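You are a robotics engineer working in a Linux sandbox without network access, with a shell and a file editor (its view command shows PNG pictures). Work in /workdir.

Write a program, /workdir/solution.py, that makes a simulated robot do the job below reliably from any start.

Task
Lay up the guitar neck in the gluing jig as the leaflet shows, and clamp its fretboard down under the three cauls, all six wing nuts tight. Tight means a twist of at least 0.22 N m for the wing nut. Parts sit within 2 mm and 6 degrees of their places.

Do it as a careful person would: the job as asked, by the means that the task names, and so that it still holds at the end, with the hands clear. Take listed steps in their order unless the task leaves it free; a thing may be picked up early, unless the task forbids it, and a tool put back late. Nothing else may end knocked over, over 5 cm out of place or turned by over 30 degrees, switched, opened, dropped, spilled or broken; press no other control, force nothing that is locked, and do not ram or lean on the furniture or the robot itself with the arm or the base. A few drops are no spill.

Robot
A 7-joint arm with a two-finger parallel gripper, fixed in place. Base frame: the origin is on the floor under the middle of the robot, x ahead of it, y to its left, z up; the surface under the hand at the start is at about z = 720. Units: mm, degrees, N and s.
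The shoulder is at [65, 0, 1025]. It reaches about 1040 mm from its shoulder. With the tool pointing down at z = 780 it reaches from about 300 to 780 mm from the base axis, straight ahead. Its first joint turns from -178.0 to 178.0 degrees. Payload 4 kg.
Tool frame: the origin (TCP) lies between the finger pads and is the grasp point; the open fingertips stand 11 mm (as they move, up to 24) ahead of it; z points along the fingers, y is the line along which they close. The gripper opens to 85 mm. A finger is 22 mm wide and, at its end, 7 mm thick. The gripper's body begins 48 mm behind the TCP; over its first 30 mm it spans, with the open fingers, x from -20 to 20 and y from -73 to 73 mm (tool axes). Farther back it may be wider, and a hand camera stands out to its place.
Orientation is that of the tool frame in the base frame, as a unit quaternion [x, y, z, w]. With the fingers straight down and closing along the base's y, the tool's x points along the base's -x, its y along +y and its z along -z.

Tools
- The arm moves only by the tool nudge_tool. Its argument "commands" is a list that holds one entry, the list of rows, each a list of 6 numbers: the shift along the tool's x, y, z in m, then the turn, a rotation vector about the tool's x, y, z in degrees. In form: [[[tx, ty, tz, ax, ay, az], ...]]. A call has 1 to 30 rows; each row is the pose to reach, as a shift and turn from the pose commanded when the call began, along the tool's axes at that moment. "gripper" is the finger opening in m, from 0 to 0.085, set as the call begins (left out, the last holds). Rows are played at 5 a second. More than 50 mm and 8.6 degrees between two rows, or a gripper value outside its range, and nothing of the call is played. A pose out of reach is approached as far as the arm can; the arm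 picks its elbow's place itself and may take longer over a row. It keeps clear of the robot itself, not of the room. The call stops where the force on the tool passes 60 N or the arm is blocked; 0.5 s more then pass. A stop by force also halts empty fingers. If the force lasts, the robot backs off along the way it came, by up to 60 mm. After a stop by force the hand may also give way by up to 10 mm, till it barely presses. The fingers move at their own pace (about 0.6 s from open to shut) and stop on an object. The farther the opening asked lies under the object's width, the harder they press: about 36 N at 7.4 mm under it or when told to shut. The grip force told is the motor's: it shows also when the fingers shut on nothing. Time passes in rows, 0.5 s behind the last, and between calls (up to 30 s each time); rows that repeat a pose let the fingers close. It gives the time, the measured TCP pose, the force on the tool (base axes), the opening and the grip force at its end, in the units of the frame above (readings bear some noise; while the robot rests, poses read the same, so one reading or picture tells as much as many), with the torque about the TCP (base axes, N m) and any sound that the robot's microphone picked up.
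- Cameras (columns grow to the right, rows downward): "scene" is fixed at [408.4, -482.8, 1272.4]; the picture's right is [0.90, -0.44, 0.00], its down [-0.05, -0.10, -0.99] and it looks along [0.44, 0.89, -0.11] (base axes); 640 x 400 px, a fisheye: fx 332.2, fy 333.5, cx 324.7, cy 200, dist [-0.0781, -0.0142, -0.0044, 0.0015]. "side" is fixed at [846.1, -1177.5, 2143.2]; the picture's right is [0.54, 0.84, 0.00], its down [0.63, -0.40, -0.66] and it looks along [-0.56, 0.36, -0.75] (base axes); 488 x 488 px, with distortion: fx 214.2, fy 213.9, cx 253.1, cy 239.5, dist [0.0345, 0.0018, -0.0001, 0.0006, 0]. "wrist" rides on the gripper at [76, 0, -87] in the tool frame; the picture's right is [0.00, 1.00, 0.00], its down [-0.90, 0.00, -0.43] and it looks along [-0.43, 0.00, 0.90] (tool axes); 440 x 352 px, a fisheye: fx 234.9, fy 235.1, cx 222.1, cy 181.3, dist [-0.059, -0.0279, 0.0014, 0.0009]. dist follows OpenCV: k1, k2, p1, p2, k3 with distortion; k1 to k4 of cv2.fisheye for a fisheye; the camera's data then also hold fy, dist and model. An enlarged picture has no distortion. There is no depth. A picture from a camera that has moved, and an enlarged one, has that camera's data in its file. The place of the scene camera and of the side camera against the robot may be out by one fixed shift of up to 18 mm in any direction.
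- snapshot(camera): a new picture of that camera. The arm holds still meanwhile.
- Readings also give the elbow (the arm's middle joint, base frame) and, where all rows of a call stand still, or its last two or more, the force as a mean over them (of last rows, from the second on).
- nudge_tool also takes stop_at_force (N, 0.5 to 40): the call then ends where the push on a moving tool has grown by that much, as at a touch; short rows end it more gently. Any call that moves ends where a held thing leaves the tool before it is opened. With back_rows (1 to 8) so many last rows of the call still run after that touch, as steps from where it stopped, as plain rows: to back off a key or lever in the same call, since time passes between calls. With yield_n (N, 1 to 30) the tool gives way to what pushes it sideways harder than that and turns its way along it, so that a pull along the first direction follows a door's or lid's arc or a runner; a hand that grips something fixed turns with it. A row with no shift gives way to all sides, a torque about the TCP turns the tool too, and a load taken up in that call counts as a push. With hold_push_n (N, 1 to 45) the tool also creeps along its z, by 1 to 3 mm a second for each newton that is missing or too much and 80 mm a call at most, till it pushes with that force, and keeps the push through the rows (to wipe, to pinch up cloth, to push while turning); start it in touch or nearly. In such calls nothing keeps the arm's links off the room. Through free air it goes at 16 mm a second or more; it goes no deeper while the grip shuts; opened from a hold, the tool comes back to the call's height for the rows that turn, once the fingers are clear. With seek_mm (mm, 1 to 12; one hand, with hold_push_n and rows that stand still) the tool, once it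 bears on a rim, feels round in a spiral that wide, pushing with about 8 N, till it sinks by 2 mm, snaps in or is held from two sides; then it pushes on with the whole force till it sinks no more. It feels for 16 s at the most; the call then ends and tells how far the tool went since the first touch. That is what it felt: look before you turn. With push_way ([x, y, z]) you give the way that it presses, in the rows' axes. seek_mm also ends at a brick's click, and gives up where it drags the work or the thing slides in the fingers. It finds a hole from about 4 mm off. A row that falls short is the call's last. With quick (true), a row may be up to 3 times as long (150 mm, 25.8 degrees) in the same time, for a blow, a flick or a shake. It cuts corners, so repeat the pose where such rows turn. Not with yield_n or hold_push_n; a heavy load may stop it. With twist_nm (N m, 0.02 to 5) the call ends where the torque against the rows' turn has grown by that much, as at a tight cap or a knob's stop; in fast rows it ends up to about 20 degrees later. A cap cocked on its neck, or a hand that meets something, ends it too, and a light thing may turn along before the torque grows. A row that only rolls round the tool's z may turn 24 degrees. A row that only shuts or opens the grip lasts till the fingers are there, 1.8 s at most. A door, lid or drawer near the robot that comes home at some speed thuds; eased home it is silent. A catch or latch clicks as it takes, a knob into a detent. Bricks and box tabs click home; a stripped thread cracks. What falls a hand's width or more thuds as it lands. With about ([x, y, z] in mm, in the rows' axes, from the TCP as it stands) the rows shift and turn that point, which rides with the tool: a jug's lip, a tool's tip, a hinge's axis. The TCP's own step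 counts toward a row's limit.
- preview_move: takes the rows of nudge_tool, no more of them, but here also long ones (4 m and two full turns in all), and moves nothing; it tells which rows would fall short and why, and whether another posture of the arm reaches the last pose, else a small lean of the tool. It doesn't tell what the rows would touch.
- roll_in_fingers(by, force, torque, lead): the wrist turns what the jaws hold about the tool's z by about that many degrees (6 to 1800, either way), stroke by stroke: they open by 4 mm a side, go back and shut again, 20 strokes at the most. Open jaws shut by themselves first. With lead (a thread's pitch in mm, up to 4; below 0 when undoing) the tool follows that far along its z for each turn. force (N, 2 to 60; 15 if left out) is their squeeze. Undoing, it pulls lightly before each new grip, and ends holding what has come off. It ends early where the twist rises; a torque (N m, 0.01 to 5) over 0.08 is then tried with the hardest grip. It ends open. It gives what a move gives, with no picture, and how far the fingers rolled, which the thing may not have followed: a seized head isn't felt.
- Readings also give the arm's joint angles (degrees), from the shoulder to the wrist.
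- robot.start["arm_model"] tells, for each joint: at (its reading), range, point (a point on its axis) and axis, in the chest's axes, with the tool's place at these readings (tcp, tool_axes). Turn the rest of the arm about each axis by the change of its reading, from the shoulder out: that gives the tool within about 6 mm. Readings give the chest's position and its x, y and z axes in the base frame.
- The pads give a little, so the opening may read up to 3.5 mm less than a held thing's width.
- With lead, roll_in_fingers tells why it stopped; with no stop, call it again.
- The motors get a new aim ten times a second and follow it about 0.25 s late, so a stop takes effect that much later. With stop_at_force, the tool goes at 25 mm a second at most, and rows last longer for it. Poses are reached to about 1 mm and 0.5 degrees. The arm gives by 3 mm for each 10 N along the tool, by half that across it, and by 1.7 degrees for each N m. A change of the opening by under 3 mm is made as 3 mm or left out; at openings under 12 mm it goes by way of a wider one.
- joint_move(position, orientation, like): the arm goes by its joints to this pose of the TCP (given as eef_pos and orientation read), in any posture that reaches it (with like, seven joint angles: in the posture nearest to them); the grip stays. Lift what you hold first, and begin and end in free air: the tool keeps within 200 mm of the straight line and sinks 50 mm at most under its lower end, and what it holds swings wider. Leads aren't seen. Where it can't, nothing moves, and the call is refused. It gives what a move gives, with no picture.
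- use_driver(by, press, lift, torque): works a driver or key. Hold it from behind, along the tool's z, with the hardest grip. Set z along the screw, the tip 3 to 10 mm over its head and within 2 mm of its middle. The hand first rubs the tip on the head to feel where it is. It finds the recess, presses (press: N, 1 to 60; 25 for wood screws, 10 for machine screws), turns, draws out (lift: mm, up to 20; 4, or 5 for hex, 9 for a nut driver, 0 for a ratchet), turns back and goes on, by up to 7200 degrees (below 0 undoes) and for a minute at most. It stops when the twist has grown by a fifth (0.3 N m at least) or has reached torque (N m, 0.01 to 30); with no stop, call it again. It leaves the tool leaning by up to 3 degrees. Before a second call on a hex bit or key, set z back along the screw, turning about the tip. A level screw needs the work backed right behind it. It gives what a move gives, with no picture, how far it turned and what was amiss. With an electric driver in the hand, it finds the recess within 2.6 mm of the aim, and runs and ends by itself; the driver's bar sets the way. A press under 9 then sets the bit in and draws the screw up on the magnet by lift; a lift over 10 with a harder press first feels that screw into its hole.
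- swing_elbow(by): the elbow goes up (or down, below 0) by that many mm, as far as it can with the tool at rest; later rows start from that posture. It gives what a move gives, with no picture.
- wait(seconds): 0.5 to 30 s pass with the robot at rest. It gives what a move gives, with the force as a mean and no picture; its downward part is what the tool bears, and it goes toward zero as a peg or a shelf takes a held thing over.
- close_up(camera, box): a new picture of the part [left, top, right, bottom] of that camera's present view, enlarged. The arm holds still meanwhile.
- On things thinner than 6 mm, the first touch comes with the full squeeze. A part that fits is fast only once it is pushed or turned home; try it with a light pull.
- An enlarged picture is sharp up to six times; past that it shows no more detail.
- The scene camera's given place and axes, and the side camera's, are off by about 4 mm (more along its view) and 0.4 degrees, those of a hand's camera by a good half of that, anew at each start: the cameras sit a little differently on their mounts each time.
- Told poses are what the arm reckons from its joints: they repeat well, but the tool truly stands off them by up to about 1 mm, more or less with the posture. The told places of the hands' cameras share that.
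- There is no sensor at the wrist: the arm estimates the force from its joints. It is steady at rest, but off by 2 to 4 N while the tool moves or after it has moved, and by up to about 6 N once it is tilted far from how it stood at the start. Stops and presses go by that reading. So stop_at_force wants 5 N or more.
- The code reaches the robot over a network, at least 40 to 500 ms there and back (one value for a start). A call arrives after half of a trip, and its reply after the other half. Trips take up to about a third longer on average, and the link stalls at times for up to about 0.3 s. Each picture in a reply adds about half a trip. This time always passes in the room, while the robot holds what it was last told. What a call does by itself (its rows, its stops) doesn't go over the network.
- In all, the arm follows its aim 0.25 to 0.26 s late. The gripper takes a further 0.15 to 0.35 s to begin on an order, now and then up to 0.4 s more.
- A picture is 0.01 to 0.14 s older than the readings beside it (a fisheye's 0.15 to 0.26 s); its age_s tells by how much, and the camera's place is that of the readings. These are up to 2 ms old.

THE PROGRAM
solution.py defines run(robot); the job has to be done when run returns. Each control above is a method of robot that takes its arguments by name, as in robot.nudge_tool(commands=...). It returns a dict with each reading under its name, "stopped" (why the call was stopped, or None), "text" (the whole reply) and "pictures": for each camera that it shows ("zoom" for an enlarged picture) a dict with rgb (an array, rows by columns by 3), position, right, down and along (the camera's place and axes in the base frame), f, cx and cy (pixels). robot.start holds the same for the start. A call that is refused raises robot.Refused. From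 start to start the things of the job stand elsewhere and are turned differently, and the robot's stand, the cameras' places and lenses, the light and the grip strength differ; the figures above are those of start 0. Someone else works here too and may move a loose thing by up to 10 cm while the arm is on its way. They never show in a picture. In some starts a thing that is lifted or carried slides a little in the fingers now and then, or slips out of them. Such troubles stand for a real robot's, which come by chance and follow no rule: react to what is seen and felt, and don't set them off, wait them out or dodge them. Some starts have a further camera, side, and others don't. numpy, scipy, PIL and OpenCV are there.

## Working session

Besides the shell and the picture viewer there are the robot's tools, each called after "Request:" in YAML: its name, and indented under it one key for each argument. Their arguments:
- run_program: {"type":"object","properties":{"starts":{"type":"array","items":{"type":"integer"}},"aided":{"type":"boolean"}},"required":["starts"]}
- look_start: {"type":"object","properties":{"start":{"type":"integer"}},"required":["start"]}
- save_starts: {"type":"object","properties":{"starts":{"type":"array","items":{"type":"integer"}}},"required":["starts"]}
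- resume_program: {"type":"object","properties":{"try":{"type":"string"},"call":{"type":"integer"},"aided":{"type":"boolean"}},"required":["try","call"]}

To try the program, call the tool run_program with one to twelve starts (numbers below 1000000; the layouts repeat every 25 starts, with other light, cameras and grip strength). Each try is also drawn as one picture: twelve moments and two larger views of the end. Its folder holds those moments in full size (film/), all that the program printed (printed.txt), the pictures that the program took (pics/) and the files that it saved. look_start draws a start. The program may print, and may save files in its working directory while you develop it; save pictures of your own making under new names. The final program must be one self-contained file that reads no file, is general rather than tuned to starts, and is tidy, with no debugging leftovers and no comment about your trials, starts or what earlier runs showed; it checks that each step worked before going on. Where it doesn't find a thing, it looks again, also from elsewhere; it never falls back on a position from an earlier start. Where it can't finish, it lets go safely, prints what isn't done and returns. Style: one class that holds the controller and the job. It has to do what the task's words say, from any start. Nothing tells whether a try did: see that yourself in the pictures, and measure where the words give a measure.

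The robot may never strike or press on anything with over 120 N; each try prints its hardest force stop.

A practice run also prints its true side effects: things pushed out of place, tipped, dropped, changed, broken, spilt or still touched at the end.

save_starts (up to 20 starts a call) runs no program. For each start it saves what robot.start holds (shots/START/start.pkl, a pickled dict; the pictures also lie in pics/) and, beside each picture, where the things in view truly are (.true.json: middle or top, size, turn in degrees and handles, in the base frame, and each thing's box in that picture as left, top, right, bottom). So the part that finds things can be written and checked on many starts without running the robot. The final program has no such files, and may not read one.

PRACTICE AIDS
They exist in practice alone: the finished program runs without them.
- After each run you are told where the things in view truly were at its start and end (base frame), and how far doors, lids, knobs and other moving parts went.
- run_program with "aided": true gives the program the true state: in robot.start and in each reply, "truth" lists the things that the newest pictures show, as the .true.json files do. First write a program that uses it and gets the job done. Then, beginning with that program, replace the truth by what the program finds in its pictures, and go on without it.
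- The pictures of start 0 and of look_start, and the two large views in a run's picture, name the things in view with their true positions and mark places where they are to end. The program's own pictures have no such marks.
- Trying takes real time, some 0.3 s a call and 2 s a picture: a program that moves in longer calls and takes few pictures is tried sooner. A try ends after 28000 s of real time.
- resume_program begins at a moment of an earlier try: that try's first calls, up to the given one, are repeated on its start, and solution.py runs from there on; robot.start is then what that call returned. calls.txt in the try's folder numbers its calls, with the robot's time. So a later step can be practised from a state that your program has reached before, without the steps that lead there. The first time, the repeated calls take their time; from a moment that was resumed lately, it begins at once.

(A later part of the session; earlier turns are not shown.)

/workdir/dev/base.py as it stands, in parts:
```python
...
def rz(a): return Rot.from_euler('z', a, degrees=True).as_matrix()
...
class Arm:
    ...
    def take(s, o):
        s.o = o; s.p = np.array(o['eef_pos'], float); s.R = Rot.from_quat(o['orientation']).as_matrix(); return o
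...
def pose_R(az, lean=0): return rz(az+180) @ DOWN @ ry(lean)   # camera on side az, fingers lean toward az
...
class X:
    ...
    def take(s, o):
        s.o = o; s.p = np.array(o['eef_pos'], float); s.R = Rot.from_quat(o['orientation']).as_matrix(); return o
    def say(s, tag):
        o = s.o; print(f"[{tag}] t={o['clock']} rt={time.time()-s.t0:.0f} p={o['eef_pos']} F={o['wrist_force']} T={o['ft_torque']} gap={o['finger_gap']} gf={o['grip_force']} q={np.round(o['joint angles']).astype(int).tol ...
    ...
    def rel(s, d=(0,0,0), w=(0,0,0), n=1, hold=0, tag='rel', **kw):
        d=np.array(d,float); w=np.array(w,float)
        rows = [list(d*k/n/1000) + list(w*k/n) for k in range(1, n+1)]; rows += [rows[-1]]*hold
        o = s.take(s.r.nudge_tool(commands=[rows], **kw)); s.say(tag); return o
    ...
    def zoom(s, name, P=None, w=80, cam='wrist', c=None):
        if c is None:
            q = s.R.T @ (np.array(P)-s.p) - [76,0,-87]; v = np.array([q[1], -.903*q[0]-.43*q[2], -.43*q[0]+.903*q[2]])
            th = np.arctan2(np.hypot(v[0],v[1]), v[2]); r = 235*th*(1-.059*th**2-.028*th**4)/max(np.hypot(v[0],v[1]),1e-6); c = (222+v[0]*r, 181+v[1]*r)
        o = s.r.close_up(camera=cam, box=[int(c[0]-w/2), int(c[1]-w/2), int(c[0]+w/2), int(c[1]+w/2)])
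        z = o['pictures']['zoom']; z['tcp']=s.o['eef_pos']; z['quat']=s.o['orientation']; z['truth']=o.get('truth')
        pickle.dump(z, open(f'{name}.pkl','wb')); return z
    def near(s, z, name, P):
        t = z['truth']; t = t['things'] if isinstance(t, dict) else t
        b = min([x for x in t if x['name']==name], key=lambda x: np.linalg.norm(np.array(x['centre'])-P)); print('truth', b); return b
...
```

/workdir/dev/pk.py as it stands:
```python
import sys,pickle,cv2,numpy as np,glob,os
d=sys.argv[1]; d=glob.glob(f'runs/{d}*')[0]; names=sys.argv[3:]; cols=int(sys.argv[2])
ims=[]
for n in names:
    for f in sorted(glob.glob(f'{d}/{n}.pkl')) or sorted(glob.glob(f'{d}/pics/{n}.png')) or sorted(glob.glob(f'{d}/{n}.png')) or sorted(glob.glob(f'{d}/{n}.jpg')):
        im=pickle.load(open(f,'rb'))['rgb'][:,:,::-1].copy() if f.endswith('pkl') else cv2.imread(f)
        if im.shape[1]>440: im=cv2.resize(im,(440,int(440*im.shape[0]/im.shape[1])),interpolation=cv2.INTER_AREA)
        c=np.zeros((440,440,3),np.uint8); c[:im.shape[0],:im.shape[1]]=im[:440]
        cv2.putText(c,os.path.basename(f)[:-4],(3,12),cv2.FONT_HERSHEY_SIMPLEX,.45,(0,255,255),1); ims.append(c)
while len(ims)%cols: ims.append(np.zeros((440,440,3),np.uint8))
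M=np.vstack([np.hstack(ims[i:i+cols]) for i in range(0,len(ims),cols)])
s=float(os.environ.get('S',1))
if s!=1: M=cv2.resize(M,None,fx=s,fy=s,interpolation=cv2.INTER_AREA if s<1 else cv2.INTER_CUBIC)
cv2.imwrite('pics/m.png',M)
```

Request:
run_program:
  starts: [8,9]
  aided: true

```text
start 8: the program ran to its end; ended at 88 s after 55 calls; force stops 0; side effects: none; picture: runs/009_start8/film.png
truly, at the start (base frame, mm): truss rod middle [477.0, 130.0, 733.0], turned -90.0 degrees; carbon strip middle [511.0, 130.0, 733.0], turned -90.0 degrees; carbon strip middle [545.0, 130.0, 733.0], turned -90.0 degrees; slotted fretboard middle [421.0, 130.0, 731.0], turned -90.0 degrees; bone nut middle [572.0, 78.0, 726.0], turned 167.0 degrees; cork-faced caul middle [500.0, -170.0, 729.0], turned 77.0 degrees; cork-faced caul middle [426.0, -280.0, 729.0], turned -169.0 degrees; cork-faced caul middle [568.0, -270.0, 729.0], turned 78.0 degrees; wing nut middle [527.0, 357.0, 727.0], turned 47.0 degrees; wing nut middle [398.0, 443.0, 727.0], turned 93.0 degrees; wing nut middle [574.0, 593.0, 727.0], turned -78.0 degrees; wing nut middle [516.0, 562.0, 727.0], turned -17.0 degrees; wing nut middle [353.0, 374.0, 727.0], turned 93.0 degrees; wing nut middle [590.0, 496.0, 727.0], turned -132.0 degrees
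truly, at the end (base frame, mm): truss rod middle [477.0, 130.0, 733.0], turned -90.0 degrees; carbon strip middle [511.0, 130.0, 733.0], turned -90.0 degrees; carbon strip middle [545.0, 130.0, 733.0], turned -90.0 degrees; slotted fretboard middle [421.0, 130.0, 731.0], turned -90.0 degrees; bone nut middle [572.0, 78.0, 726.0], turned 167.0 degrees; cork-faced caul middle [500.0, -170.0, 729.0], turned 77.0 degrees; cork-faced caul middle [426.0, -280.0, 729.0], turned -169.0 degrees; cork-faced caul middle [568.0, -270.0, 729.0], turned 78.0 degrees; leaflet middle [859.0, 159.0, 853.0], turned -99.0 degrees
0, -0.1] q=[-10  53 -28  73  26  60  69] 
yaw 0.00       t=53.9 e=[-0.2 -0.4 -0.4] w=[0.   0.16 0.32] F=[-0.5, 1.1, -0.5] T=[-0.16, 0.01, -0.11] q=[-10  53 -28  73  26  60  69] 
yaw -0.15      t=55.0 e=[-0.2 -0.3 -0.4] w=[ 0.    0.16 -0.01] F=[0.1, 0.1, -1.2] T=[0.1, 0.07, -0.16] q=[-10  53 -28  73  26  60  69] 
up             t=56.1 e=[0.  0.4 0.3] w=[ 0.    0.   -0.16] F=[1.2, 0.2, 0.1] T=[0.25, 0.2, -0.09] q=[-10  52 -28  72  25  62  69] 
down           t=57.2 e=[-0.5  0.  -0.3] w=[ 0.    0.16 -0.16] F=[-0.2, 0.2, -0.6] T=[0.1, -0.07, -0.06] q=[-10  53 -28  73  25  60  69] 
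up             t=58.2 e=[-0.1 -0.4  0. ] w=[ 0.    0.   -0.16] F=[0.8, 0.1, -1.1] T=[0.21, 0.17, -0.08] q=[-10  51 -28  72  25  62  69] 
down           t=59.3 e=[ 0.2 -0.4  0.2] w=[ 0.    0.16 -0.16] F=[0.4, -0.3, -0.2] T=[0.09, -0.07, -0.07] q=[-10  53 -28  73  25  60  69] 
up             t=60.4 e=[ 0.   0.4 -0.6] w=[ 0.    0.   -0.16] F=[0.8, 0.3, -0.6] T=[-0.03, 0.12, -0.22] q=[-10  52 -28  72  25  62  69] 
down slow      t=62.3 e=[ 0.2 -0.1 -0.6] w=[ 0.    0.16 -0.16] F=[1.4, 0.1, -0.1] T=[0.03, 0.17, 0.1] q=[-10  53 -29  73  26  60  68] 
up             t=63.4 e=[-0.2 -0.1 -0.7] w=[ 0.    0.16 -0.16] F=[1.4, -0.4, -0.2] T=[0.13, 0.39, -0.13] q=[-11  52 -29  72  26  62  69] 
down slow      t=65.2 e=[-0.2  0.1 -1.1] w=[ 0.    0.16 -0.16] F=[0.9, -0.1, -0.1] T=[-0.03, 0.2, 0.17] q=[-10  53 -28  73  26  60  68] 
off            t=66.3 e=[-0.1 -0.2 -0.5] w=[-0.    0.16  0.08] F=[0.8, -1.2, -0.9] T=[0.2, 0.07, -0.18] q=[-10  54 -30  70  26  63  72] 
dither fast    t=69.6 e=[-0.2 -0.5 -0.2] w=[0.24 0.08 0.16] F=[1.2, -0.3, -0.6] T=[0.29, 0.2, -0.03] q=[-10  53 -29  73  26  60  69] 
off            t=70.7 e=[ 0.   0.1 -0.4] w=[ 0.16  0.17 -0.25] F=[1.0, 1.6, -1.0] T=[-0.39, 0.03, -0.05] q=[-10  54 -30  70  26  63  72] 
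dither slow    t=76.3 e=[ 0.2 -0.6 -0.4] w=[-0.16  0.   -0.16] F=[0.9, -0.6, 0.0] T=[0.01, 0.16, -0.03] q=[-10  53 -28  73  26  60  68] 
off            t=77.4 e=[-0.3 -0.5 -0.8] w=[-0.08 -0.08 -0.  ] F=[1.0, -0.6, -1.4] T=[0.19, 0.17, -0.15] q=[-11  54 -29  70  26  62  73] 
dither fast    t=80.7 e=[-0.1 -0.2 -0.5] w=[ 0.08  0.08 -0.16] F=[1.6, -1.2, -0.8] T=[0.32, 0.04, -0.05] q=[-10  53 -28  73  26  60  69] 
off            t=81.8 e=[-0.5 -0.2 -0.9] w=[ 0.  0. -0.] F=[0.4, -0.9, -0.2] T=[0.06, -0.03, 0.02] q=[-11  54 -29  71  26  62  73] 
dither slow    t=87.5 e=[-0.2 -0.2 -0.1] w=[ 0.16 -0.16 -0.16] F=[0.4, -0.7, -0.9] T=[0.07, 0.07, -0.21] q=[-10  53 -28  74  26  59  69]

start 9: the program ran to its end; ended at 87 s after 55 calls; force stops 0; side effects: none; picture: runs/009_start9/film.png
truly, at the start (base frame, mm): truss rod middle [477.0, 180.0, 733.0], turned -90.0 degrees; carbon strip middle [511.0, 180.0, 733.0], turned -90.0 degrees; carbon strip middle [545.0, 180.0, 733.0], turned -90.0 degrees; slotted fretboard middle [421.0, 180.0, 731.0], turned -90.0 degrees; bone nut middle [399.0, -147.0, 726.0], turned -165.0 degrees; cork-faced caul middle [496.0, -93.0, 729.0], turned -104.0 degrees; cork-faced caul middle [488.0, -190.0, 729.0], turned -111.0 degrees; cork-faced caul middle [519.0, -272.0, 729.0], turned 106.0 degrees; wing nut middle [470.0, 643.0, 727.0], turned -164.0 degrees; wing nut middle [559.0, 483.0, 727.0], turned 159.0 degrees; wing nut middle [423.0, 487.0, 728.0], turned 75.0 degrees; wing nut middle [348.0, 420.0, 727.0], turned -67.0 degrees; wing nut middle [386.0, 601.0, 727.0], turned -130.0 degrees; wing nut middle [621.0, 593.0, 727.0], turned 127.0 degrees
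truly, at the end (base frame, mm): truss rod middle [477.0, 180.0, 733.0], turned -90.0 degrees; carbon strip middle [511.0, 180.0, 733.0], turned -90.0 degrees; carbon strip middle [545.0, 180.0, 733.0], turned -90.0 degrees; slotted fretboard middle [421.0, 180.0, 731.0], turned -90.0 degrees; bone nut middle [399.0, -147.0, 726.0], turned -165.0 degrees; cork-faced caul middle [496.0, -93.0, 729.0], turned -104.0 degrees; cork-faced caul middle [488.0, -190.0, 729.0], turned -111.0 degrees; cork-faced caul middle [519.0, -272.0, 729.0], turned 106.0 degrees; wing nut middle [470.0, 643.0, 727.0], turned -164.0 degrees; wing nut middle [559.0, 483.0, 727.0], turned 159.0 degrees; wing nut middle [423.0, 487.0, 728.0], turned 75.0 degrees; wing nut middle [348.0, 420.0, 727.0], turned -67.0 degrees; wing nut middle [386.0, 601.0, 727.0], turned -130.0 degrees; wing nut middle [621.0, 593.0, 727.0], turned 127.0 degrees; leaflet middle [837.0, 91.0, 853.0], turned -87.0 degrees
 57  95] 
yaw 0.00       t=53.9 e=[-0.8  0.3  0.4] w=[ 0.16 -0.    0.  ] F=[-2.4, -0.8, -2.3] T=[0.07, -0.22, 0.16] q=[ 11  50  14  75 -12  57  95] 
yaw -0.15      t=54.9 e=[-0.8  0.2  0.4] w=[ 0.16 -0.    0.15] F=[-2.6, -0.7, -2.2] T=[0.06, -0.24, 0.15] q=[ 11  50  14  75 -12  57  95] 
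up             t=56.0 e=[-0.4 -0.6  0.5] w=[-0.   -0.16  0.  ] F=[-1.0, 0.2, -2.1] T=[-0.05, -0.14, 0.06] q=[ 11  48  14  74 -12  60  94] 
down           t=57.0 e=[0.3 0.2 0.9] w=[ 0.08 -0.08  0.  ] F=[-1.2, 0.4, -0.5] T=[-0.07, -0.24, 0.0] q=[ 11  50  13  74 -12  57  95] 
up             t=58.0 e=[-0.6  0.   0.4] w=[ 0.08 -0.08  0.  ] F=[-2.3, 0.4, -2.9] T=[-0.03, -0.37, -0.08] q=[ 11  48  13  74 -12  60  94] 
down           t=59.1 e=[0.5 0.  0.4] w=[ 0.16 -0.    0.  ] F=[-1.2, -0.9, -2.0] T=[-0.04, -0.14, -0.04] q=[ 10  50  13  74 -12  57  94] 
up             t=60.1 e=[-0.5  0.3  0.3] w=[ 0.08 -0.08  0.  ] F=[-0.3, -0.6, -1.9] T=[0.12, -0.11, -0.19] q=[ 10  48  13  74 -11  59  94] 
down slow      t=62.0 e=[0.1 0.  0.1] w=[ 0.16 -0.    0.  ] F=[-2.4, 0.6, -0.4] T=[-0.09, -0.37, -0.02] q=[ 10  50  12  74 -11  57  94] 
up             t=63.1 e=[0.  0.3 0.5] w=[ 0.16 -0.    0.  ] F=[-0.9, -0.1, -2.3] T=[0.02, -0.2, -0.07] q=[ 10  48  12  74 -11  60  94] 
down slow      t=64.9 e=[0.1 0.5 0.1] w=[ 0.16 -0.    0.  ] F=[-2.4, 0.6, -0.9] T=[-0.11, -0.52, 0.04] q=[ 11  50  14  74 -12  57  95] 
off            t=66.0 e=[-0.4 -0.1 -0.5] w=[ 0.16  0.   -0.08] F=[-2.0, -1.0, -2.4] T=[0.06, -0.35, -0.06] q=[ 10  50  13  72 -11  60  97] 
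dither fast    t=69.3 e=[ 0.  -0.4  0.4] w=[-0.24 -0.08  0.08] F=[-2.4, 0.2, -2.3] T=[-0.11, -0.46, -0.16] q=[ 11  50  13  75 -12  57  94] 
off            t=70.5 e=[-0.6 -0.5 -0.1] w=[-0.32 -0.17 -0.08] F=[-0.5, 0.1, -2.1] T=[-0.12, -0.11, -0.13] q=[ 10  50  12  72 -11  59  96] 
dither slow    t=76.2 e=[-0.1 -0.2  0.2] w=[ 0.16  0.16 -0.08] F=[-0.8, 0.4, -2.5] T=[-0.16, -0.05, -0.03] q=[ 10  50  12  74 -11  57  94] 
off            t=77.4 e=[-0.4 -0.1  0. ] w=[0.16 0.17 0.24] F=[-0.6, -0.1, -1.6] T=[-0.03, -0.09, -0.13] q=[  8  50  12  71 -10  60  97] 
dither fast    t=80.6 e=[0.  0.2 0.3] w=[-0.08 -0.08  0.08] F=[-1.5, 0.8, -0.6] T=[-0.14, -0.2, -0.06] q=[ 11  50  13  75 -12  57  94] 
off            t=81.7 e=[-0.9  0.2 -0.5] w=[-0.16 -0.17  0.32] F=[-2.4, 0.9, -2.6] T=[-0.26, -0.29, -0.04] q=[  9  50  12  72 -11  59  98] 
dither slow    t=87.3 e=[-0.3 -0.4  0.5] w=[0.   0.16 0.16] F=[-2.4, -0.3, -1.3] T=[0.07, -0.27, -0.04] q=[ 10  50  12  74 -11  57  94]
```

```bash
cd /workdir; ls -la --time-style=full-iso runs/ | tail -3; cat runs/009*/printed.txt | cut -c1-220; tail -n 18 runs/010*/printed.txt | cut -c1-100
```

```text
drwxr-xr-x  4 agent agent 4096 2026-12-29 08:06:18.304732672 +0000 008_start8
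drwxr-xr-x  4 agent agent 4096 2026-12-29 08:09:01.628740480 +0000 009_start8
drwxr-xr-x  4 agent agent 4096 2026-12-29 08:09:04.428740614 +0000 009_start9
flip           t=3.1 e=[ 0.1  0.1 -0.5] w=[-0.08  0.24  0.  ] F=[1.0, 0.2, -0.2] T=[-0.05, 0.1, 0.14] q=[ -9  28 -33  93  17  64  62] 
  wait         t=4.5 e=[ 0.1  0.  -0.1] w=[-0.08  0.08  0.16] F=[1.0, 0.2, -0.3] T=[-0.04, 0.1, 0.14] q=[ -9  28 -33  93  17  64  62] 
move           t=6.2 e=[ 0.  -0.1 -0.7] w=[0.08 0.08 0.16] F=[0.8, 0.5, -1.0] T=[0.03, 0.17, -0.12] q=[  0  40 -26 106  26  40  50] 
  wait         t=7.5 e=[-0.1 -0.3 -0.1] w=[ 0.16 -0.    0.16] F=[0.6, -0.3, -1.5] T=[0.17, 0.18, -0.11] q=[  0  40 -26 106  26  40  50] 
move           t=9.4 e=[-0.6 -0.1 -0.8] w=[0.32 0.32 0.16] F=[0.1, 0.8, -1.2] T=[-0.35, -0.02, -0.04] q=[-10  50 -28  71  23  64  71] 
  wait         t=10.7 e=[-0.5 -0.2 -0.3] w=[ 0.16 -0.    0.08] F=[0.1, 0.8, -0.7] T=[-0.37, -0.01, -0.09] q=[-10  50 -28  72  23  64  71] 
move           t=12.0 e=[-0.7  0.   0. ] w=[ 0.16 -0.    0.08] F=[0.7, -1.0, -1.5] T=[0.25, 0.17, 0.03] q=[-10  53 -27  74  24  59  70] 
  wait         t=13.5 e=[-0.6 -0.1  0.3] w=[ 0.16 -0.    0.08] F=[0.6, -1.1, -1.5] T=[0.28, 0.15, 0.02] q=[-10  53 -27  74  24  59  70] 
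move           t=17.2 e=[-0.1  0.1 -0.6] w=[-0.26  0.01 -0.2 ] F=[2.0, -0.5, -0.9] T=[0.01, 0.24, -0.2] q=[ 54  68 -14  25  13  88 -11] 
  wait         t=18.6 e=[0.  0.  0.5] w=[-0.05  0.1  -0.1 ] F=[1.9, -0.4, -0.4] T=[0.17, 0.24, -0.17] q=[ 54  68 -14  25  13  87 -10] 
move           t=21.3 e=[ 0.  -0.5  0. ] w=[ 0.46 -0.   -0.46] F=[0.6, -0.7, -0.8] T=[0.17, 0.14, 0.02] q=[ 19  46  -7  72   5  62 -26] 
  wait         t=22.7 e=[-0.1 -0.3 -0.4] w=[ 0.23 -0.   -0.23] F=[1.4, -0.7, -1.4] T=[0.21, 0.26, -0.01] q=[ 19  46  -7  72   5  62 -26] 
move           t=23.8 e=[ 0.5 -0.4  0. ] w=[ 0.23 -0.   -0.23] F=[0.3, 0.4, -1.0] T=[0.01, 0.06, -0.09] q=[ 19  48  -6  73   5  59 -26] 
  wait         t=25.1 e=[ 0.3 -0.5  0. ] w=[ 0.23 -0.   -0.23] F=[0.2, 0.9, -1.4] T=[-0.11, 0.08, -0.07] q=[ 19  48  -6  73   5  59 -26] 
move           t=28.5 e=[-0.1  0.4 -1.2] w=[0.08 0.08 0.  ] F=[0.8, 0.9, 0.5] T=[-0.16, 0.11, 0.02] q=[-10  51 -29  72  24  64  70] 
  wait         t=29.8 e=[-0.1  0.2 -0.1] w=[ 0.    0.16 -0.16] F=[1.6, 0.0, -0.6] T=[0.08, 0.22, -0.04] q=[-10  50 -29  71  24  64  70] 
move           t=30.9 e=[ 0.2 -0.5  0. ] w=[ 0.    0.16 -0.16] F=[-0.2, 0.6, 0.2] T=[-0.08, -0.1, -0.09] q=[-10  53 -28  73  26  60  69] 
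  wait         t=32.3 e=[-0.1 -0.6 -0.2] w=[ 0.    0.16 -0.16] F=[-0.1, 1.0, -0.1] T=[-0.06, -0.09, -0.11] q=[-10  53 -28  73  26  60  69] 
x 0.3          t=33.4 e=[-0.5 -0.6 -0.3] w=[ 0.    0.16 -0.16] F=[-0.3, 1.1, -0.1] T=[-0.07, -0.12, -0.1] q=[-10  53 -28  73  26  60  69] 
x 0.6          t=34.4 e=[-0.1  0.4 -0.3] w=[ 0.    0.16 -0.16] F=[0.7, 1.1, -0.7] T=[-0.06, 0.04, -0.02] q=[-10  53 -28  73  26  60  69] 
x 0.9          t=35.5 e=[-0.4  0.3 -0.2] w=[ 0.    0.16 -0.16] F=[0.7, 1.1, -0.4] T=[-0.06, 0.03, -0.03] q=[-10  53 -28  73  26  60  69] 
x 1.2          t=36.6 e=[ 0.1 -0.5 -0.1] w=[ 0.    0.16 -0.16] F=[0.3, 0.5, -0.6] T=[-0.06, 0.04, -0.02] q=[-10  53 -28  73  26  60  69] 
x 1.5          t=37.7 e=[-0.3 -0.4 -0.1] w=[ 0.    0.16 -0.16] F=[0.3, 0.4, -0.6] T=[-0.04, 0.03, -0.02] q=[-10  53 -28  73  26  60  69] 
x 1.2          t=38.8 e=[ 0.  -0.4 -0.1] w=[ 0.    0.16 -0.16] F=[0.3, 0.5, -0.8] T=[-0.05, 0.03, -0.02] q=[-10  53 -28  73  26  60  69] 
x 0.9          t=39.9 e=[ 0.3 -0.4 -0.1] w=[ 0.    0.16 -0.16] F=[0.3, 0.4, -0.8] T=[-0.04, 0.04, -0.02] q=[-10  53 -28  73  26  60  69] 
x 0.6          t=41.0 e=[-0.1  0.4 -0.3] w=[ 0.    0.16 -0.16] F=[0.3, 0.4, -0.2] T=[-0.07, 0.16, -0.09] q=[-10  53 -28  73  26  60  69] 
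x 0.3          t=42.0 e=[ 0.2  0.3 -0.3] w=[ 0.    0.16 -0.16] F=[0.3, 0.5, -0.4] T=[-0.08, 0.17, -0.09] q=[-10  53 -28  73  26  60  69] 
x 0.0          t=43.1 e=[-0.4 -0.1 -0.7] w=[ 0.    0.16 -0.16] F=[0.1, 0.8, 0.2] T=[-0.15, 0.21, -0.02] q=[-10  53 -28  73  26  60  69] 
x -0.3         t=44.2 e=[ 0.1 -0.3 -0.4] w=[ 0.    0.16 -0.16] F=[0.0, 0.9, 0.2] T=[-0.15, 0.08, -0.05] q=[-10  53 -28  73  26  60  69] 
x -0.6         t=45.3 e=[ 0.4 -0.4 -0.4] w=[ 0.    0.16 -0.16] F=[-0.1, 0.9, 0.4] T=[-0.14, 0.07, -0.05] q=[-10  53 -28  73  26  60  69] 
yaw 0.15       t=46.3 e=[-0.2 -0.4 -0.3] w=[-0.    0.16  0.17] F=[-0.5, 1.4, -0.4] T=[-0.19, 0.0, -0.11] q=[-10  53 -28  73  26  60  69] 
yaw 0.30       t=47.4 e=[-0.2 -0.3 -0.4] w=[-0.    0.16  0.02] F=[-0.5, 1.1, -0.4] T=[-0.17, -0.01, -0.11] q=[-10  53 -28  73  26  60  69] 
yaw 0.45       t=48.5 e=[-0.2 -0.3 -0.4] w=[-0.    0.16 -0.13] F=[-0.5, 1.1, -0.5] T=[-0.16, -0.01, -0.11] q=[-10  53 -28  73  26  60  69] 
yaw 0.60       t=49.6 e=[-0.2 -0.3 -0.4] w=[-0.    0.16 -0.28] F=[-0.6, 1.2, -0.5] T=[-0.17, -0.03, -0.11] q=[-10  53 -28  73  26  60  69] 
yaw 0.45       t=50.6 e=[-0.2 -0.4 -0.4] w=[-0.    0.16 -0.13] F=[-0.4, 1.1, -0.5] T=[-0.16, 0.01, -0.1] q=[-10  53 -28  73  26  60  69] 
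yaw 0.30       t=51.7 e=[-0.2 -0.4 -0.4] w=[-0.    0.16  0.02] F=[-0.5, 1.2, -0.4] T=[-0.17, 0.0, -0.1] q=[-10  53 -28  73  26  60  69] 
yaw 0.15       t=52.8 e=[-0.2 -0.4 -0.4] w=[-0.    0.16  0.17] F=[-0.5, 1.2, -0.5] T=[-0.18, 0.0, -0.1] q=[-10  53 -28  73  26  60  69] 
yaw 0.00       t=53.9 e=[-0.2 -0.4 -0.4] w=[0.   0.16 0.32] F=[-0.5, 1.1, -0.5] T=[-0.16, 0.01, -0.11] q=[-10  53 -28  73  26  60  69] 
yaw -0.15      t=55.0 e=[-0.2 -0.3 -0.4] w=[ 0.    0.16 -0.01] F=[0.1, 0.1, -1.2] T=[0.1, 0.07, -0.16] q=[-10  53 -28  73  26  60  69] 
up             t=56.1 e=[0.  0.4 0.3] w=[ 0.    0.   -0.16] F=[1.2, 0.2, 0.1] T=[0.25, 0.2, -0.09] q=[-10  52 -28  72  25  62  69] 
down           t=57.2 e=[-0.5  0.  -0.3] w=[ 0.    0.16 -0.16] F=[-0.2, 0.2, -0.6] T=[0.1, -0.07, -0.06] q=[-10  53 -28  73  25  60  69] 
up             t=58.2 e=[-0.1 -0.4  0. ] w=[ 0.    0.   -0.16] F=[0.8, 0.1, -1.1] T=[0.21, 0.17, -0.08] q=[-10  51 -28  72  25  62  69] 
down           t=59.3 e=[ 0.2 -0.4  0.2] w=[ 0.    0.16 -0.16] F=[0.4, -0.3, -0.2] T=[0.09, -0.07, -0.07] q=[-10  53 -28  73  25  60  69] 
up             t=60.4 e=[ 0.   0.4 -0.6] w=[ 0.    0.   -0.16] F=[0.8, 0.3, -0.6] T=[-0.03, 0.12, -0.22] q=[-10  52 -28  72  25  62  69] 
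down slow      t=62.3 e=[ 0.2 -0.1 -0.6] w=[ 0.    0.16 -0.16] F=[1.4, 0.1, -0.1] T=[0.03, 0.17, 0.1] q=[-10  53 -29  73  26  60  68] 
up             t=63.4 e=[-0.2 -0.1 -0.7] w=[ 0.    0.16 -0.16] F=[1.4, -0.4, -0.2] T=[0.13, 0.39, -0.13] q=[-11  52 -29  72  26  62  69] 
down slow      t=65.2 e=[-0.2  0.1 -1.1] w=[ 0.    0.16 -0.16] F=[0.9, -0.1, -0.1] T=[-0.03, 0.2, 0.17] q=[-10  53 -28  73  26  60  68] 
off            t=66.3 e=[-0.1 -0.2 -0.5] w=[-0.    0.16  0.08] F=[0.8, -1.2, -0.9] T=[0.2, 0.07, -0.18] q=[-10  54 -30  70  26  63  72] 
dither fast    t=69.6 e=[-0.2 -0.5 -0.2] w=[0.24 0.08 0.16] F=[1.2, -0.3, -0.6] T=[0.29, 0.2, -0.03] q=[-10  53 -29  73  26  60  69] 
off            t=70.7 e=[ 0.   0.1 -0.4] w=[ 0.16  0.17 -0.25] F=[1.0, 1.6, -1.0] T=[-0.39, 0.03, -0.05] q=[-10  54 -30  70  26  63  72] 
dither slow    t=76.3 e=[ 0.2 -0.6 -0.4] w=[-0.16  0.   -0.16] F=[0.9, -0.6, 0.0] T=[0.01, 0.16, -0.03] q=[-10  53 -28  73  26  60  68] 
off            t=77.4 e=[-0.3 -0.5 -0.8] w=[-0.08 -0.08 -0.  ] F=[1.0, -0.6, -1.4] T=[0.19, 0.17, -0.15] q=[-11  54 -29  70  26  62  73] 
dither fast    t=80.7 e=[-0.1 -0.2 -0.5] w=[ 0.08  0.08 -0.16] F=[1.6, -1.2, -0.8] T=[0.32, 0.04, -0.05] q=[-10  53 -28  73  26  60  69] 
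off            t=81.8 e=[-0.5 -0.2 -0.9] w=[ 0.  0. -0.] F=[0.4, -0.9, -0.2] T=[0.06, -0.03, 0.02] q=[-11  54 -29  71  26  62  73] 
dither slow    t=87.5 e=[-0.2 -0.2 -0.1] w=[ 0.16 -0.16 -0.16] F=[0.4, -0.7, -0.9] T=[0.07, 0.07, -0.21] q=[-10  53 -28  74  26  59  69] 
flip           t=3.2 e=[ 0.4 -0.4 -0.7] w=[ 0.   -0.    0.16] F=[-1.2, -0.4, -3.6] T=[0.06, -0.21, -0.2] q=[ 27  25  21  94 -10  62  87] 
  wait         t=4.6 e=[ 0.1  0.1 -0.3] w=[-0.08 -0.24  0.16] F=[-1.7, -0.8, -2.7] T=[0.09, -0.22, -0.16] q=[ 27  25  21  94 -10  62  86] 
move           t=6.2 e=[-0.2 -0.3 -1. ] w=[-0.24 -0.08  0.16] F=[-1.7, 0.8, -1.8] T=[-0.17, -0.26, -0.02] q=[ 28  37  17 107 -16  38  88] 
  wait         t=7.6 e=[ 0.  -0.2  0.1] w=[-0.08 -0.24  0.16] F=[-1.3, 0.3, -3.2] T=[-0.08, -0.21, -0.02] q=[ 28  37  16 107 -16  38  88] 
move           t=9.5 e=[1.  0.2 0.1] w=[-0.   -0.    0.16] F=[-0.2, 0.9, -1.0] T=[-0.18, -0.08, -0.19] q=[ 12  47  17  73 -14  62  96] 
  wait         t=10.8 e=[ 0.3  0.1 -0.2] w=[-0.08 -0.24  0.16] F=[-1.4, 1.1, -2.6] T=[-0.18, -0.19, -0.09] q=[ 13  47  17  73 -14  62  96] 
move           t=12.2 e=[-0.1  0.2 -0.2] w=[-0.08 -0.08  0.16] F=[-1.7, -0.2, -2.1] T=[-0.05, -0.16, -0.08] q=[ 13  50  17  75 -16  57  97] 
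  wait         t=13.5 e=[-0.3  0.1  0.3] w=[-0.08 -0.24  0.16] F=[-1.3, -0.8, -1.5] T=[0.04, -0.16, -0.16] q=[ 13  50  17  75 -16  57  97] 
move           t=17.6 e=[-0.2  0.6  0.2] w=[-0.1  -0.05  0.05] F=[-2.6, 1.1, -0.1] T=[-0.17, -0.43, -0.03] q=[ 63  68  28  26 -26  89   0] 
  wait         t=19.0 e=[ 0.2  0.2 -0.2] w=[-0.1  -0.05  0.05] F=[-1.8, 1.1, 0.3] T=[-0.12, -0.28, -0.1] q=[ 63  68  28  26 -26  89   0] 
move           t=21.8 e=[ 0.3 -1.3  0.4] w=[ 0.34 -0.11 -0.11] F=[-0.7, -0.5, -0.8] T=[-0.02, -0.08, -0.16] q=[ 40  49  36  73 -29  66  -3] 
  wait         t=23.1 e=[-0.1  0.2  0.2] w=[ 0.11 -0.23  0.  ] F=[-0.7, 0.0, -1.0] T=[-0.13, -0.06, -0.06] q=[ 41  49  36  73 -29  66  -3] 
move           t=24.2 e=[0.4 0.1 0.5] w=[-0.11  0.11  0.11] F=[-1.2, 0.0, -0.5] T=[0.06, -0.14, -0.03] q=[ 41  51  36  74 -31  64  -2] 
  wait         t=25.5 e=[ 0.2 -0.3  0.4] w=[-0.11  0.11  0.  ] F=[-0.9, 0.3, -0.3] T=[0.06, -0.16, -0.02] q=[ 41  51  36  74 -31  64  -2] 
move           t=28.8 e=[0.3 0.3 0.6] w=[ 0.24 -0.08  0.16] F=[-0.6, -1.3, -2.3] T=[0.07, -0.17, -0.06] q=[ 10  47  13  73 -11  62  94] 
  wait         t=30.2 e=[0.3 0.1 0.2] w=[ 0.16 -0.    0.  ] F=[-2.0, -1.5, -2.6] T=[0.1, -0.33, -0.12] q=[ 10  47  13  73 -11  62  94] 
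move           t=31.3 e=[ 0.3 -0.4  0.6] w=[ 0.16 -0.    0.  ] F=[-1.0, -0.5, -0.2] T=[0.09, -0.14, -0.09] q=[ 10  50  12  74 -11  57  94] 
  wait         t=32.7 e=[-0.1 -0.2  0.1] w=[ 0.16 -0.    0.  ] F=[-2.0, -0.4, -1.0] T=[0.07, -0.33, -0.13] q=[ 10  50  12  75 -11  57  94] 
x 0.3          t=33.7 e=[-0.5 -0.1  0. ] w=[ 0.16 -0.    0.  ] F=[-2.0, -0.5, -1.0] T=[0.1, -0.36, -0.14] q=[ 10  50  12  75 -11  57  94] 
x 0.6          t=34.8 e=[0.2 0.2 0.1] w=[ 0.16 -0.    0.  ] F=[-2.7, 0.6, -0.4] T=[-0.09, -0.36, -0.07] q=[ 10  50  12  74 -11  57  94] 
x 0.9          t=35.8 e=[-0.2  0.2  0.1] w=[ 0.16 -0.    0.  ] F=[-2.8, 0.7, -0.4] T=[-0.11, -0.36, -0.07] q=[ 10  50  12  74 -11  57  94] 
x 1.2          t=36.8 e=[-0.5  0.2  0.1] w=[ 0.16 -0.    0.  ] F=[-2.8, 0.7, -0.4] T=[-0.11, -0.37, -0.07] q=[ 10  50  12  74 -11  57  94] 
x 1.5          t=37.9 e=[ 0.6 -0.4  0. ] w=[ 0.16 -0.    0.  ] F=[-1.8, -1.8, -1.5] T=[0.11, -0.21, -0.03] q=[ 10  50  12  74 -11  57  94] 
x 1.2          t=39.1 e=[0.  0.2 0.6] w=[ 0.24 -0.08  0.  ] F=[-0.8, -0.2, -1.8] T=[-0.14, -0.14, -0.11] q=[ 11  50  14  74 -13  57  95] 
x 0.9          t=40.1 e=[-0.2 -0.1  0.3] w=[ 0.16 -0.    0.  ] F=[0.9, -0.3, -1.4] T=[-0.03, 0.1, 0.01] q=[ 11  50  14  74 -13  57  95] 
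x 0.6          t=41.1 e=[0.2 0.  0.4] w=[ 0.16 -0.    0.  ] F=[0.9, -0.3, -1.4] T=[-0.02, 0.1, 0.02] q=[ 11  50  14  74 -13  57  95] 
x 0.3          t=42.2 e=[0.5 0.  0.3] w=[ 0.16 -0.    0.  ] F=[0.8, -0.3, -1.4] T=[-0.01, 0.09, 0.01] q=[ 11  50  14  74 -13  57  95] 
x 0.0          t=43.3 e=[0.8 0.  0.4] w=[ 0.16 -0.    0.  ] F=[0.9, -0.5, -1.4] T=[0.03, 0.1, -0.01] q=[ 11  50  14  74 -13  57  95] 
x -0.3         t=44.3 e=[-0.6  0.3  0.4] w=[ 0.16 -0.    0.  ] F=[-2.1, 0.2, -2.7] T=[-0.08, -0.34, 0.12] q=[ 11  50  14  75 -13  57  95] 
x -0.6         t=45.4 e=[-0.2  0.2  0.3] w=[ 0.16 -0.    0.  ] F=[-2.1, 0.2, -2.6] T=[-0.07, -0.31, 0.1] q=[ 11  50  14  75 -13  57  95] 
yaw 0.15       t=46.5 e=[-0.8  0.2  0.4] w=[ 0.16  0.   -0.15] F=[-2.1, 0.2, -2.7] T=[-0.1, -0.31, 0.11] q=[ 11  50  14  75 -13  57  95] 
yaw 0.30       t=47.5 e=[-0.8  0.2  0.3] w=[ 0.08 -0.08  0.19] F=[-2.6, 0.3, -2.5] T=[-0.01, -0.29, 0.11] q=[ 11  50  14  75 -12  57  95] 
yaw 0.45       t=48.5 e=[-0.8  0.2  0.4] w=[ 0.08 -0.08  0.04] F=[-2.7, 0.3, -2.6] T=[-0.03, -0.31, 0.09] q=[ 11  50  14  75 -12  57  95] 
yaw 0.60       t=49.6 e=[-0.8  0.2  0.4] w=[ 0.08 -0.08 -0.11] F=[-2.6, 0.3, -2.6] T=[-0.06, -0.29, 0.11] q=[ 11  50  14  75 -12  57  95] 
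yaw 0.45       t=50.7 e=[-0.8  0.2  0.4] w=[ 0.08 -0.08  0.04] F=[-2.6, 0.3, -2.6] T=[-0.05, -0.29, 0.09] q=[ 11  50  14  75 -12  57  95] 
yaw 0.30       t=51.8 e=[-0.8  0.2  0.4] w=[ 0.08 -0.08  0.19] F=[-2.6, 0.2, -2.6] T=[-0.03, -0.31, 0.09] q=[ 11  50  14  75 -12  57  95] 
yaw 0.15       t=52.8 e=[-0.8  0.2  0.4] w=[ 0.08 -0.08  0.34] F=[-2.7, 0.3, -2.6] T=[-0.05, -0.3, 0.1] q=[ 11  50  14  75 -12  57  95] 
yaw 0.00       t=53.9 e=[-0.8  0.3  0.4] w=[ 0.16 -0.    0.  ] F=[-2.4, -0.8, -2.3] T=[0.07, -0.22, 0.16] q=[ 11  50  14  75 -12  57  95] 
yaw -0.15      t=54.9 e=[-0.8  0.2  0.4] w=[ 0.16 -0.    0.15] F=[-2.6, -0.7, -2.2] T=[0.06, -0.24, 0.15] q=[ 11  50  14  75 -12  57  95] 
up             t=56.0 e=[-0.4 -0.6  0.5] w=[-0.   -0.16  0.  ] F=[-1.0, 0.2, -2.1] T=[-0.05, -0.14, 0.06] q=[ 11  48  14  74 -12  60  94] 
down           t=57.0 e=[0.3 0.2 0.9] w=[ 0.08 -0.08  0.  ] F=[-1.2, 0.4, -0.5] T=[-0.07, -0.24, 0.0] q=[ 11  50  13  74 -12  57  95] 
up             t=58.0 e=[-0.6  0.   0.4] w=[ 0.08 -0.08  0.  ] F=[-2.3, 0.4, -2.9] T=[-0.03, -0.37, -0.08] q=[ 11  48  13  74 -12  60  94] 
down           t=59.1 e=[0.5 0.  0.4] w=[ 0.16 -0.    0.  ] F=[-1.2, -0.9, -2.0] T=[-0.04, -0.14, -0.04] q=[ 10  50  13  74 -12  57  94] 
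up             t=60.1 e=[-0.5  0.3  0.3] w=[ 0.08 -0.08  0.  ] F=[-0.3, -0.6, -1.9] T=[0.12, -0.11, -0.19] q=[ 10  48  13  74 -11  59  94] 
down slow      t=62.0 e=[0.1 0.  0.1] w=[ 0.16 -0.    0.  ] F=[-2.4, 0.6, -0.4] T=[-0.09, -0.37, -0.02] q=[ 10  50  12  74 -11  57  94] 
up             t=63.1 e=[0.  0.3 0.5] w=[ 0.16 -0.    0.  ] F=[-0.9, -0.1, -2.3] T=[0.02, -0.2, -0.07] q=[ 10  48  12  74 -11  60  94] 
down slow      t=64.9 e=[0.1 0.5 0.1] w=[ 0.16 -0.    0.  ] F=[-2.4, 0.6, -0.9] T=[-0.11, -0.52, 0.04] q=[ 11  50  14  74 -12  57  95] 
off            t=66.0 e=[-0.4 -0.1 -0.5] w=[ 0.16  0.   -0.08] F=[-2.0, -1.0, -2.4] T=[0.06, -0.35, -0.06] q=[ 10  50  13  72 -11  60  97] 
dither fast    t=69.3 e=[ 0.  -0.4  0.4] w=[-0.24 -0.08  0.08] F=[-2.4, 0.2, -2.3] T=[-0.11, -0.46, -0.16] q=[ 11  50  13  75 -12  57  94] 
off            t=70.5 e=[-0.6 -0.5 -0.1] w=[-0.32 -0.17 -0.08] F=[-0.5, 0.1, -2.1] T=[-0.12, -0.11, -0.13] q=[ 10  50  12  72 -11  59  96] 
dither slow    t=76.2 e=[-0.1 -0.2  0.2] w=[ 0.16  0.16 -0.08] F=[-0.8, 0.4, -2.5] T=[-0.16, -0.05, -0.03] q=[ 10  50  12  74 -11  57  94] 
off            t=77.4 e=[-0.4 -0.1  0. ] w=[0.16 0.17 0.24] F=[-0.6, -0.1, -1.6] T=[-0.03, -0.09, -0.13] q=[  8  50  12  71 -10  60  97] 
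dither fast    t=80.6 e=[0.  0.2 0.3] w=[-0.08 -0.08  0.08] F=[-1.5, 0.8, -0.6] T=[-0.14, -0.2, -0.06] q=[ 11  50  13  75 -12  57  94] 
off            t=81.7 e=[-0.9  0.2 -0.5] w=[-0.16 -0.17  0.32] F=[-2.4, 0.9, -2.6] T=[-0.26, -0.29, -0.04] q=[  9  50  12  72 -11  59  98] 
dither slow    t=87.3 e=[-0.3 -0.4  0.5] w=[0.   0.16 0.16] F=[-2.4, -0.3, -1.3] T=[0.07, -0.27, -0.04] q=[ 10  50  12  74 -11  57  94] tail: cannot open 'runs/010*/printed.txt' for reading: No such file or directory
```

```bash
cd /workdir; sed -n '62,80p' runs/008_start8/calls.txt; cat >> dev/base.py <<'EOF'
class Y(X):
    def sync(s): s.cp, s.cR = s.p.copy(), s.R.copy()
    def cmd(s, poses, tag, **kw):
        rows = [list(s.cR.T@(p-s.cp)/1000)+list(Rot.from_matrix(s.cR.T@R).as_rotvec(degrees=True)) for p,R in poses]
        s.take(s.r.nudge_tool(commands=[rows], **kw)); s.cp, s.cR = poses[-1]
        if s.o['stopped'] or 'hold_push_n' in kw: s.cp = np.r_[s.cp[:2], s.p[2]]
        s.say(tag)
    def line(s, p, R, tag='line', step=45, turn=8, hold=0, **kw):
        p=np.array(p,float); w = Rot.from_matrix(s.cR.T @ R).as_rotvec(degrees=True)
        n = max(1, int(np.ceil(max(np.linalg.norm(p-s.cp)/step, np.linalg.norm(w)/turn))))
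        ps=[(s.cp+(p-s.cp)*k/n, s.cR@Rot.from_rotvec(w*k/n,degrees=True).as_matrix()) for k in range(1,n+1)]
        s.cmd(ps+[ps[-1]]*hold, tag, **kw)
    def turn(s, a, per=23.9, dz=0, **kw):
        n=int(np.ceil(abs(a)/per)); rows=[[0,0,dz*k/n/1000,0,0,a*k/n] for k in range(1,n+1)]
        s.take(s.r.nudge_tool(commands=[rows], **kw)); s.cR=s.cR@rz(a); s.say(f'turn {a}')
EOF
cat dev/base.py > solution.py; cat >> solution.py <<'EOF'
def run(robot):
    if 'eef_pos' not in robot.start: robot.start.update(robot.wait(seconds=.5))
    x = Y(robot); x.sync()
    def see(n): z=x.zoom(n, x.p-[0,0,30]); x.near(z,'wing nut',x.p)
    S = np.array([594.7,224.8,800]); R = pose_R(-90)
    x.line(S+[0,0,60],R, hold=3); see('a0'); x.line(S+[0,0,35],R); see('a1')
    x.line(S+[0,0,25],R, step=1.5, stop_at_force=6); see('a2')
    x.rel(n=5, hold_push_n=8, seek_mm=2); see('a3')
    for i in range(3):
        x.turn(-60 if x.o['joint angles'][6]<0 and i==0 else 70, per=12, hold_push_n=8, twist_nm=.3); see(f'a4{i}')
    x.rel((0,0,-4), n=4); see('a5')
EOF
```

```text
62 94.3 s nudge_tool
63 95.6 s nudge_tool
64 95.9 s close_up
65 100.3 s nudge_tool
66 101.5 s nudge_tool
67 103.0 s nudge_tool
68 104.5 s nudge_tool
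69 104.9 s close_up
70 106.5 s nudge_tool
71 106.9 s close_up
72 110.1 s nudge_tool
73 111.2 s nudge_tool
74 111.6 s close_up
75 114.0 s nudge_tool
76 114.4 s close_up
77 117.4 s nudge_tool
78 117.8 s close_up
79 120.7 s nudge_tool
80 121.0 s close_up
```

```bash
cd /workdir; sed -i "s/R = pose_R(-90)/R = pose_R(170)/; s/x.turn(-60 if x.o\['joint angles'\]\[6\]<0 and i==0 else 70, per=12/x.turn(90, per=12/" solution.py; tail -12 solution.py
```

```text
        s.take(s.r.nudge_tool(commands=[rows], **kw)); s.cR=s.cR@rz(a); s.say(f'turn {a}')
def run(robot):
    if 'eef_pos' not in robot.start: robot.start.update(robot.wait(seconds=.5))
    x = Y(robot); x.sync()
    def see(n): z=x.zoom(n, x.p-[0,0,30]); x.near(z,'wing nut',x.p)
    S = np.array([594.7,224.8,800]); R = pose_R(170)
    x.line(S+[0,0,60],R, hold=3); see('a0'); x.line(S+[0,0,35],R); see('a1')
    x.line(S+[0,0,25],R, step=1.5, stop_at_force=6); see('a2')
    x.rel(n=5, hold_push_n=8, seek_mm=2); see('a3')
    for i in range(3):
        x.turn(90, per=12, hold_push_n=8, twist_nm=.3); see(f'a4{i}')
    x.rel((0,0,-4), n=4); see('a5')
```

Request:
resume_program:
  try: "008_start8"
  call: 70
  aided: true

```text
start 8: the program ran to its end; ended at 150 s after 16 calls; force stops 0; side effects: neck wing3 is still touched; picture: runs/010_start8/film.png
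truly, at the start (base frame, mm): truss rod middle [477.0, 130.0, 733.0], turned -90.0 degrees; carbon strip middle [511.0, 130.0, 733.0], turned -90.0 degrees; carbon strip middle [545.0, 130.0, 733.0], turned -90.0 degrees; slotted fretboard middle [421.0, 130.0, 731.0], turned -90.0 degrees; bone nut middle [572.0, 78.0, 726.0], turned 167.0 degrees; cork-faced caul middle [500.0, -170.0, 729.0], turned 77.0 degrees; cork-faced caul middle [426.0, -280.0, 729.0], turned -169.0 degrees; cork-faced caul middle [568.0, -270.0, 729.0], turned 78.0 degrees; wing nut middle [527.0, 357.0, 727.0], turned 47.0 degrees; wing nut middle [398.0, 443.0, 727.0], turned 93.0 degrees; wing nut middle [574.0, 593.0, 727.0], turned -78.0 degrees; wing nut middle [516.0, 562.0, 727.0], turned -17.0 degrees; wing nut middle [353.0, 374.0, 727.0], turned 93.0 degrees; wing nut middle [590.0, 496.0, 727.0], turned -132.0 degrees
truly, at the end (base frame, mm): truss rod middle [477.0, 130.0, 733.0], turned -90.0 degrees; carbon strip middle [511.0, 130.0, 733.0], turned -90.0 degrees; carbon strip middle [545.0, 130.0, 733.0], turned -90.0 degrees; slotted fretboard middle [421.0, 130.0, 731.0], turned -90.0 degrees; bone nut middle [572.0, 78.0, 726.0], turned 167.0 degrees; cork-faced caul middle [500.0, -170.0, 729.0], turned 77.0 degrees; cork-faced caul middle [426.0, -280.0, 729.0], turned -169.0 degrees; cork-faced caul middle [568.0, -270.0, 729.0], turned 78.0 degrees; wing nut middle [398.0, 443.0, 727.0], turned 93.0 degrees; wing nut middle [594.0, 225.0, 801.0], turned -10.0 degrees; wing nut middle [353.0, 374.0, 727.0], turned 93.0 degrees; leaflet middle [859.0, 159.0, 853.0], turned -99.0 degrees
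[line] t=111.0 rt=7 p=[593.0, 224.6, 858.0] F=[0.5, -0.8, -1.2] T=[0.1, 0.27, -0.13] gap=38.1 gf=31.7 q=[-4, 62, -64, 71, 54, 77, 113]  ['mean force: [0.9, -0.87, -0.96]']
truth {'name': 'wing nut', 'centre': [593.0, 225.0, 838.0], 'size': [38.0, 15.0, 20.0], 'yaw': -100.0, 'tilt': 0, 'foot_top_z': [828.0, 848.0]}
[line] t=112.8 rt=11 p=[592.9, 224.8, 832.7] F=[0.5, -0.2, -0.4] T=[0.07, -0.13, 0.04] gap=38.1 gf=32.1 q=[-4, 63, -62, 73, 55, 75, 112]  []
truth {'name': 'wing nut', 'centre': [592.0, 225.0, 813.0], 'size': [38.0, 15.0, 20.0], 'yaw': -100.0, 'tilt': 0, 'foot_top_z': [803.0, 823.0]}
[line] t=115.7 rt=16 p=[593.5, 224.8, 823.3] F=[3.1, 1.1, 0.9] T=[0.03, 0.1, 0.1] gap=38.1 gf=32.0 q=[-4, 64, -63, 73, 56, 74, 112]  []
truth {'name': 'wing nut', 'centre': [593.0, 225.0, 803.0], 'size': [38.0, 15.0, 20.0], 'yaw': -100.0, 'tilt': 3, 'foot_top_z': [793.0, 814.0]}
[rel] t=133.7 rt=46 p=[594.2, 224.9, 822.0] F=[-0.6, -4.0, 8.7] T=[-0.05, 0.15, 0.03] gap=38.1 gf=31.7 q=[-4, 63, -60, 73, 54, 73, 112]  ['mean force: [-0.57, -1.21, 7.59]', 'the tool went since the first touch: [0.0, 0.0, -0.6]']
truth {'name': 'wing nut', 'centre': [594.0, 225.0, 802.0], 'size': [38.0, 15.0, 20.0], 'yaw': -101.0, 'tilt': 0, 'foot_top_z': [792.0, 812.0]}
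[turn 90] t=137.4 rt=54 p=[594.2, 224.8, 821.7] F=[-1.2, -4.1, 9.1] T=[-0.05, 0.3, -0.11] gap=38.1 gf=31.4 q=[3, 56, -41, 73, 37, 64, 32]  []
truth {'name': 'wing nut', 'centre': [594.0, 225.0, 802.0], 'size': [38.0, 15.0, 20.0], 'yaw': 170.0, 'tilt': 0, 'foot_top_z': [792.0, 812.0]}
[turn 90] t=142.3 rt=62 p=[594.2, 224.9, 821.2] F=[-1.7, -2.9, 9.1] T=[0.22, 0.07, -0.07] gap=38.1 gf=31.5 q=[14, 50, -18, 74, 16, 58, -44]  []
truth {'name': 'wing nut', 'centre': [594.0, 225.0, 802.0], 'size': [38.0, 15.0, 20.0], 'yaw': 80.0, 'tilt': 0, 'foot_top_z': [792.0, 812.0]}
[turn 90] t=146.7 rt=71 p=[594.3, 224.8, 820.8] F=[-1.3, -2.8, 9.0] T=[0.09, 0.28, 0.08] gap=38.1 gf=32.0 q=[26, 49, 6, 74, -6, 57, -119]  []
truth {'name': 'wing nut', 'centre': [594.0, 225.0, 801.0], 'size': [38.0, 15.0, 20.0], 'yaw': -10.0, 'tilt': 0, 'foot_top_z': [791.0, 811.0]}
[rel] t=148.9 rt=75 p=[594.3, 224.8, 820.8] F=[0.5, -2.1, 4.1] T=[0.12, 0.21, 0.07] gap=38.1 gf=31.3 q=[26, 49, 6, 74, -6, 57, -119]  []
truth {'name': 'wing nut', 'centre': [594.0, 225.0, 801.0], 'size': [38.0, 15.0, 20.0], 'yaw': -10.0, 'tilt': 0, 'foot_top_z': [791.0, 811.0]}
```

```bash
cd /workdir; S=0.75 python3 dev/pk.py 010 4 'a*'
```

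```text
(no output)
```

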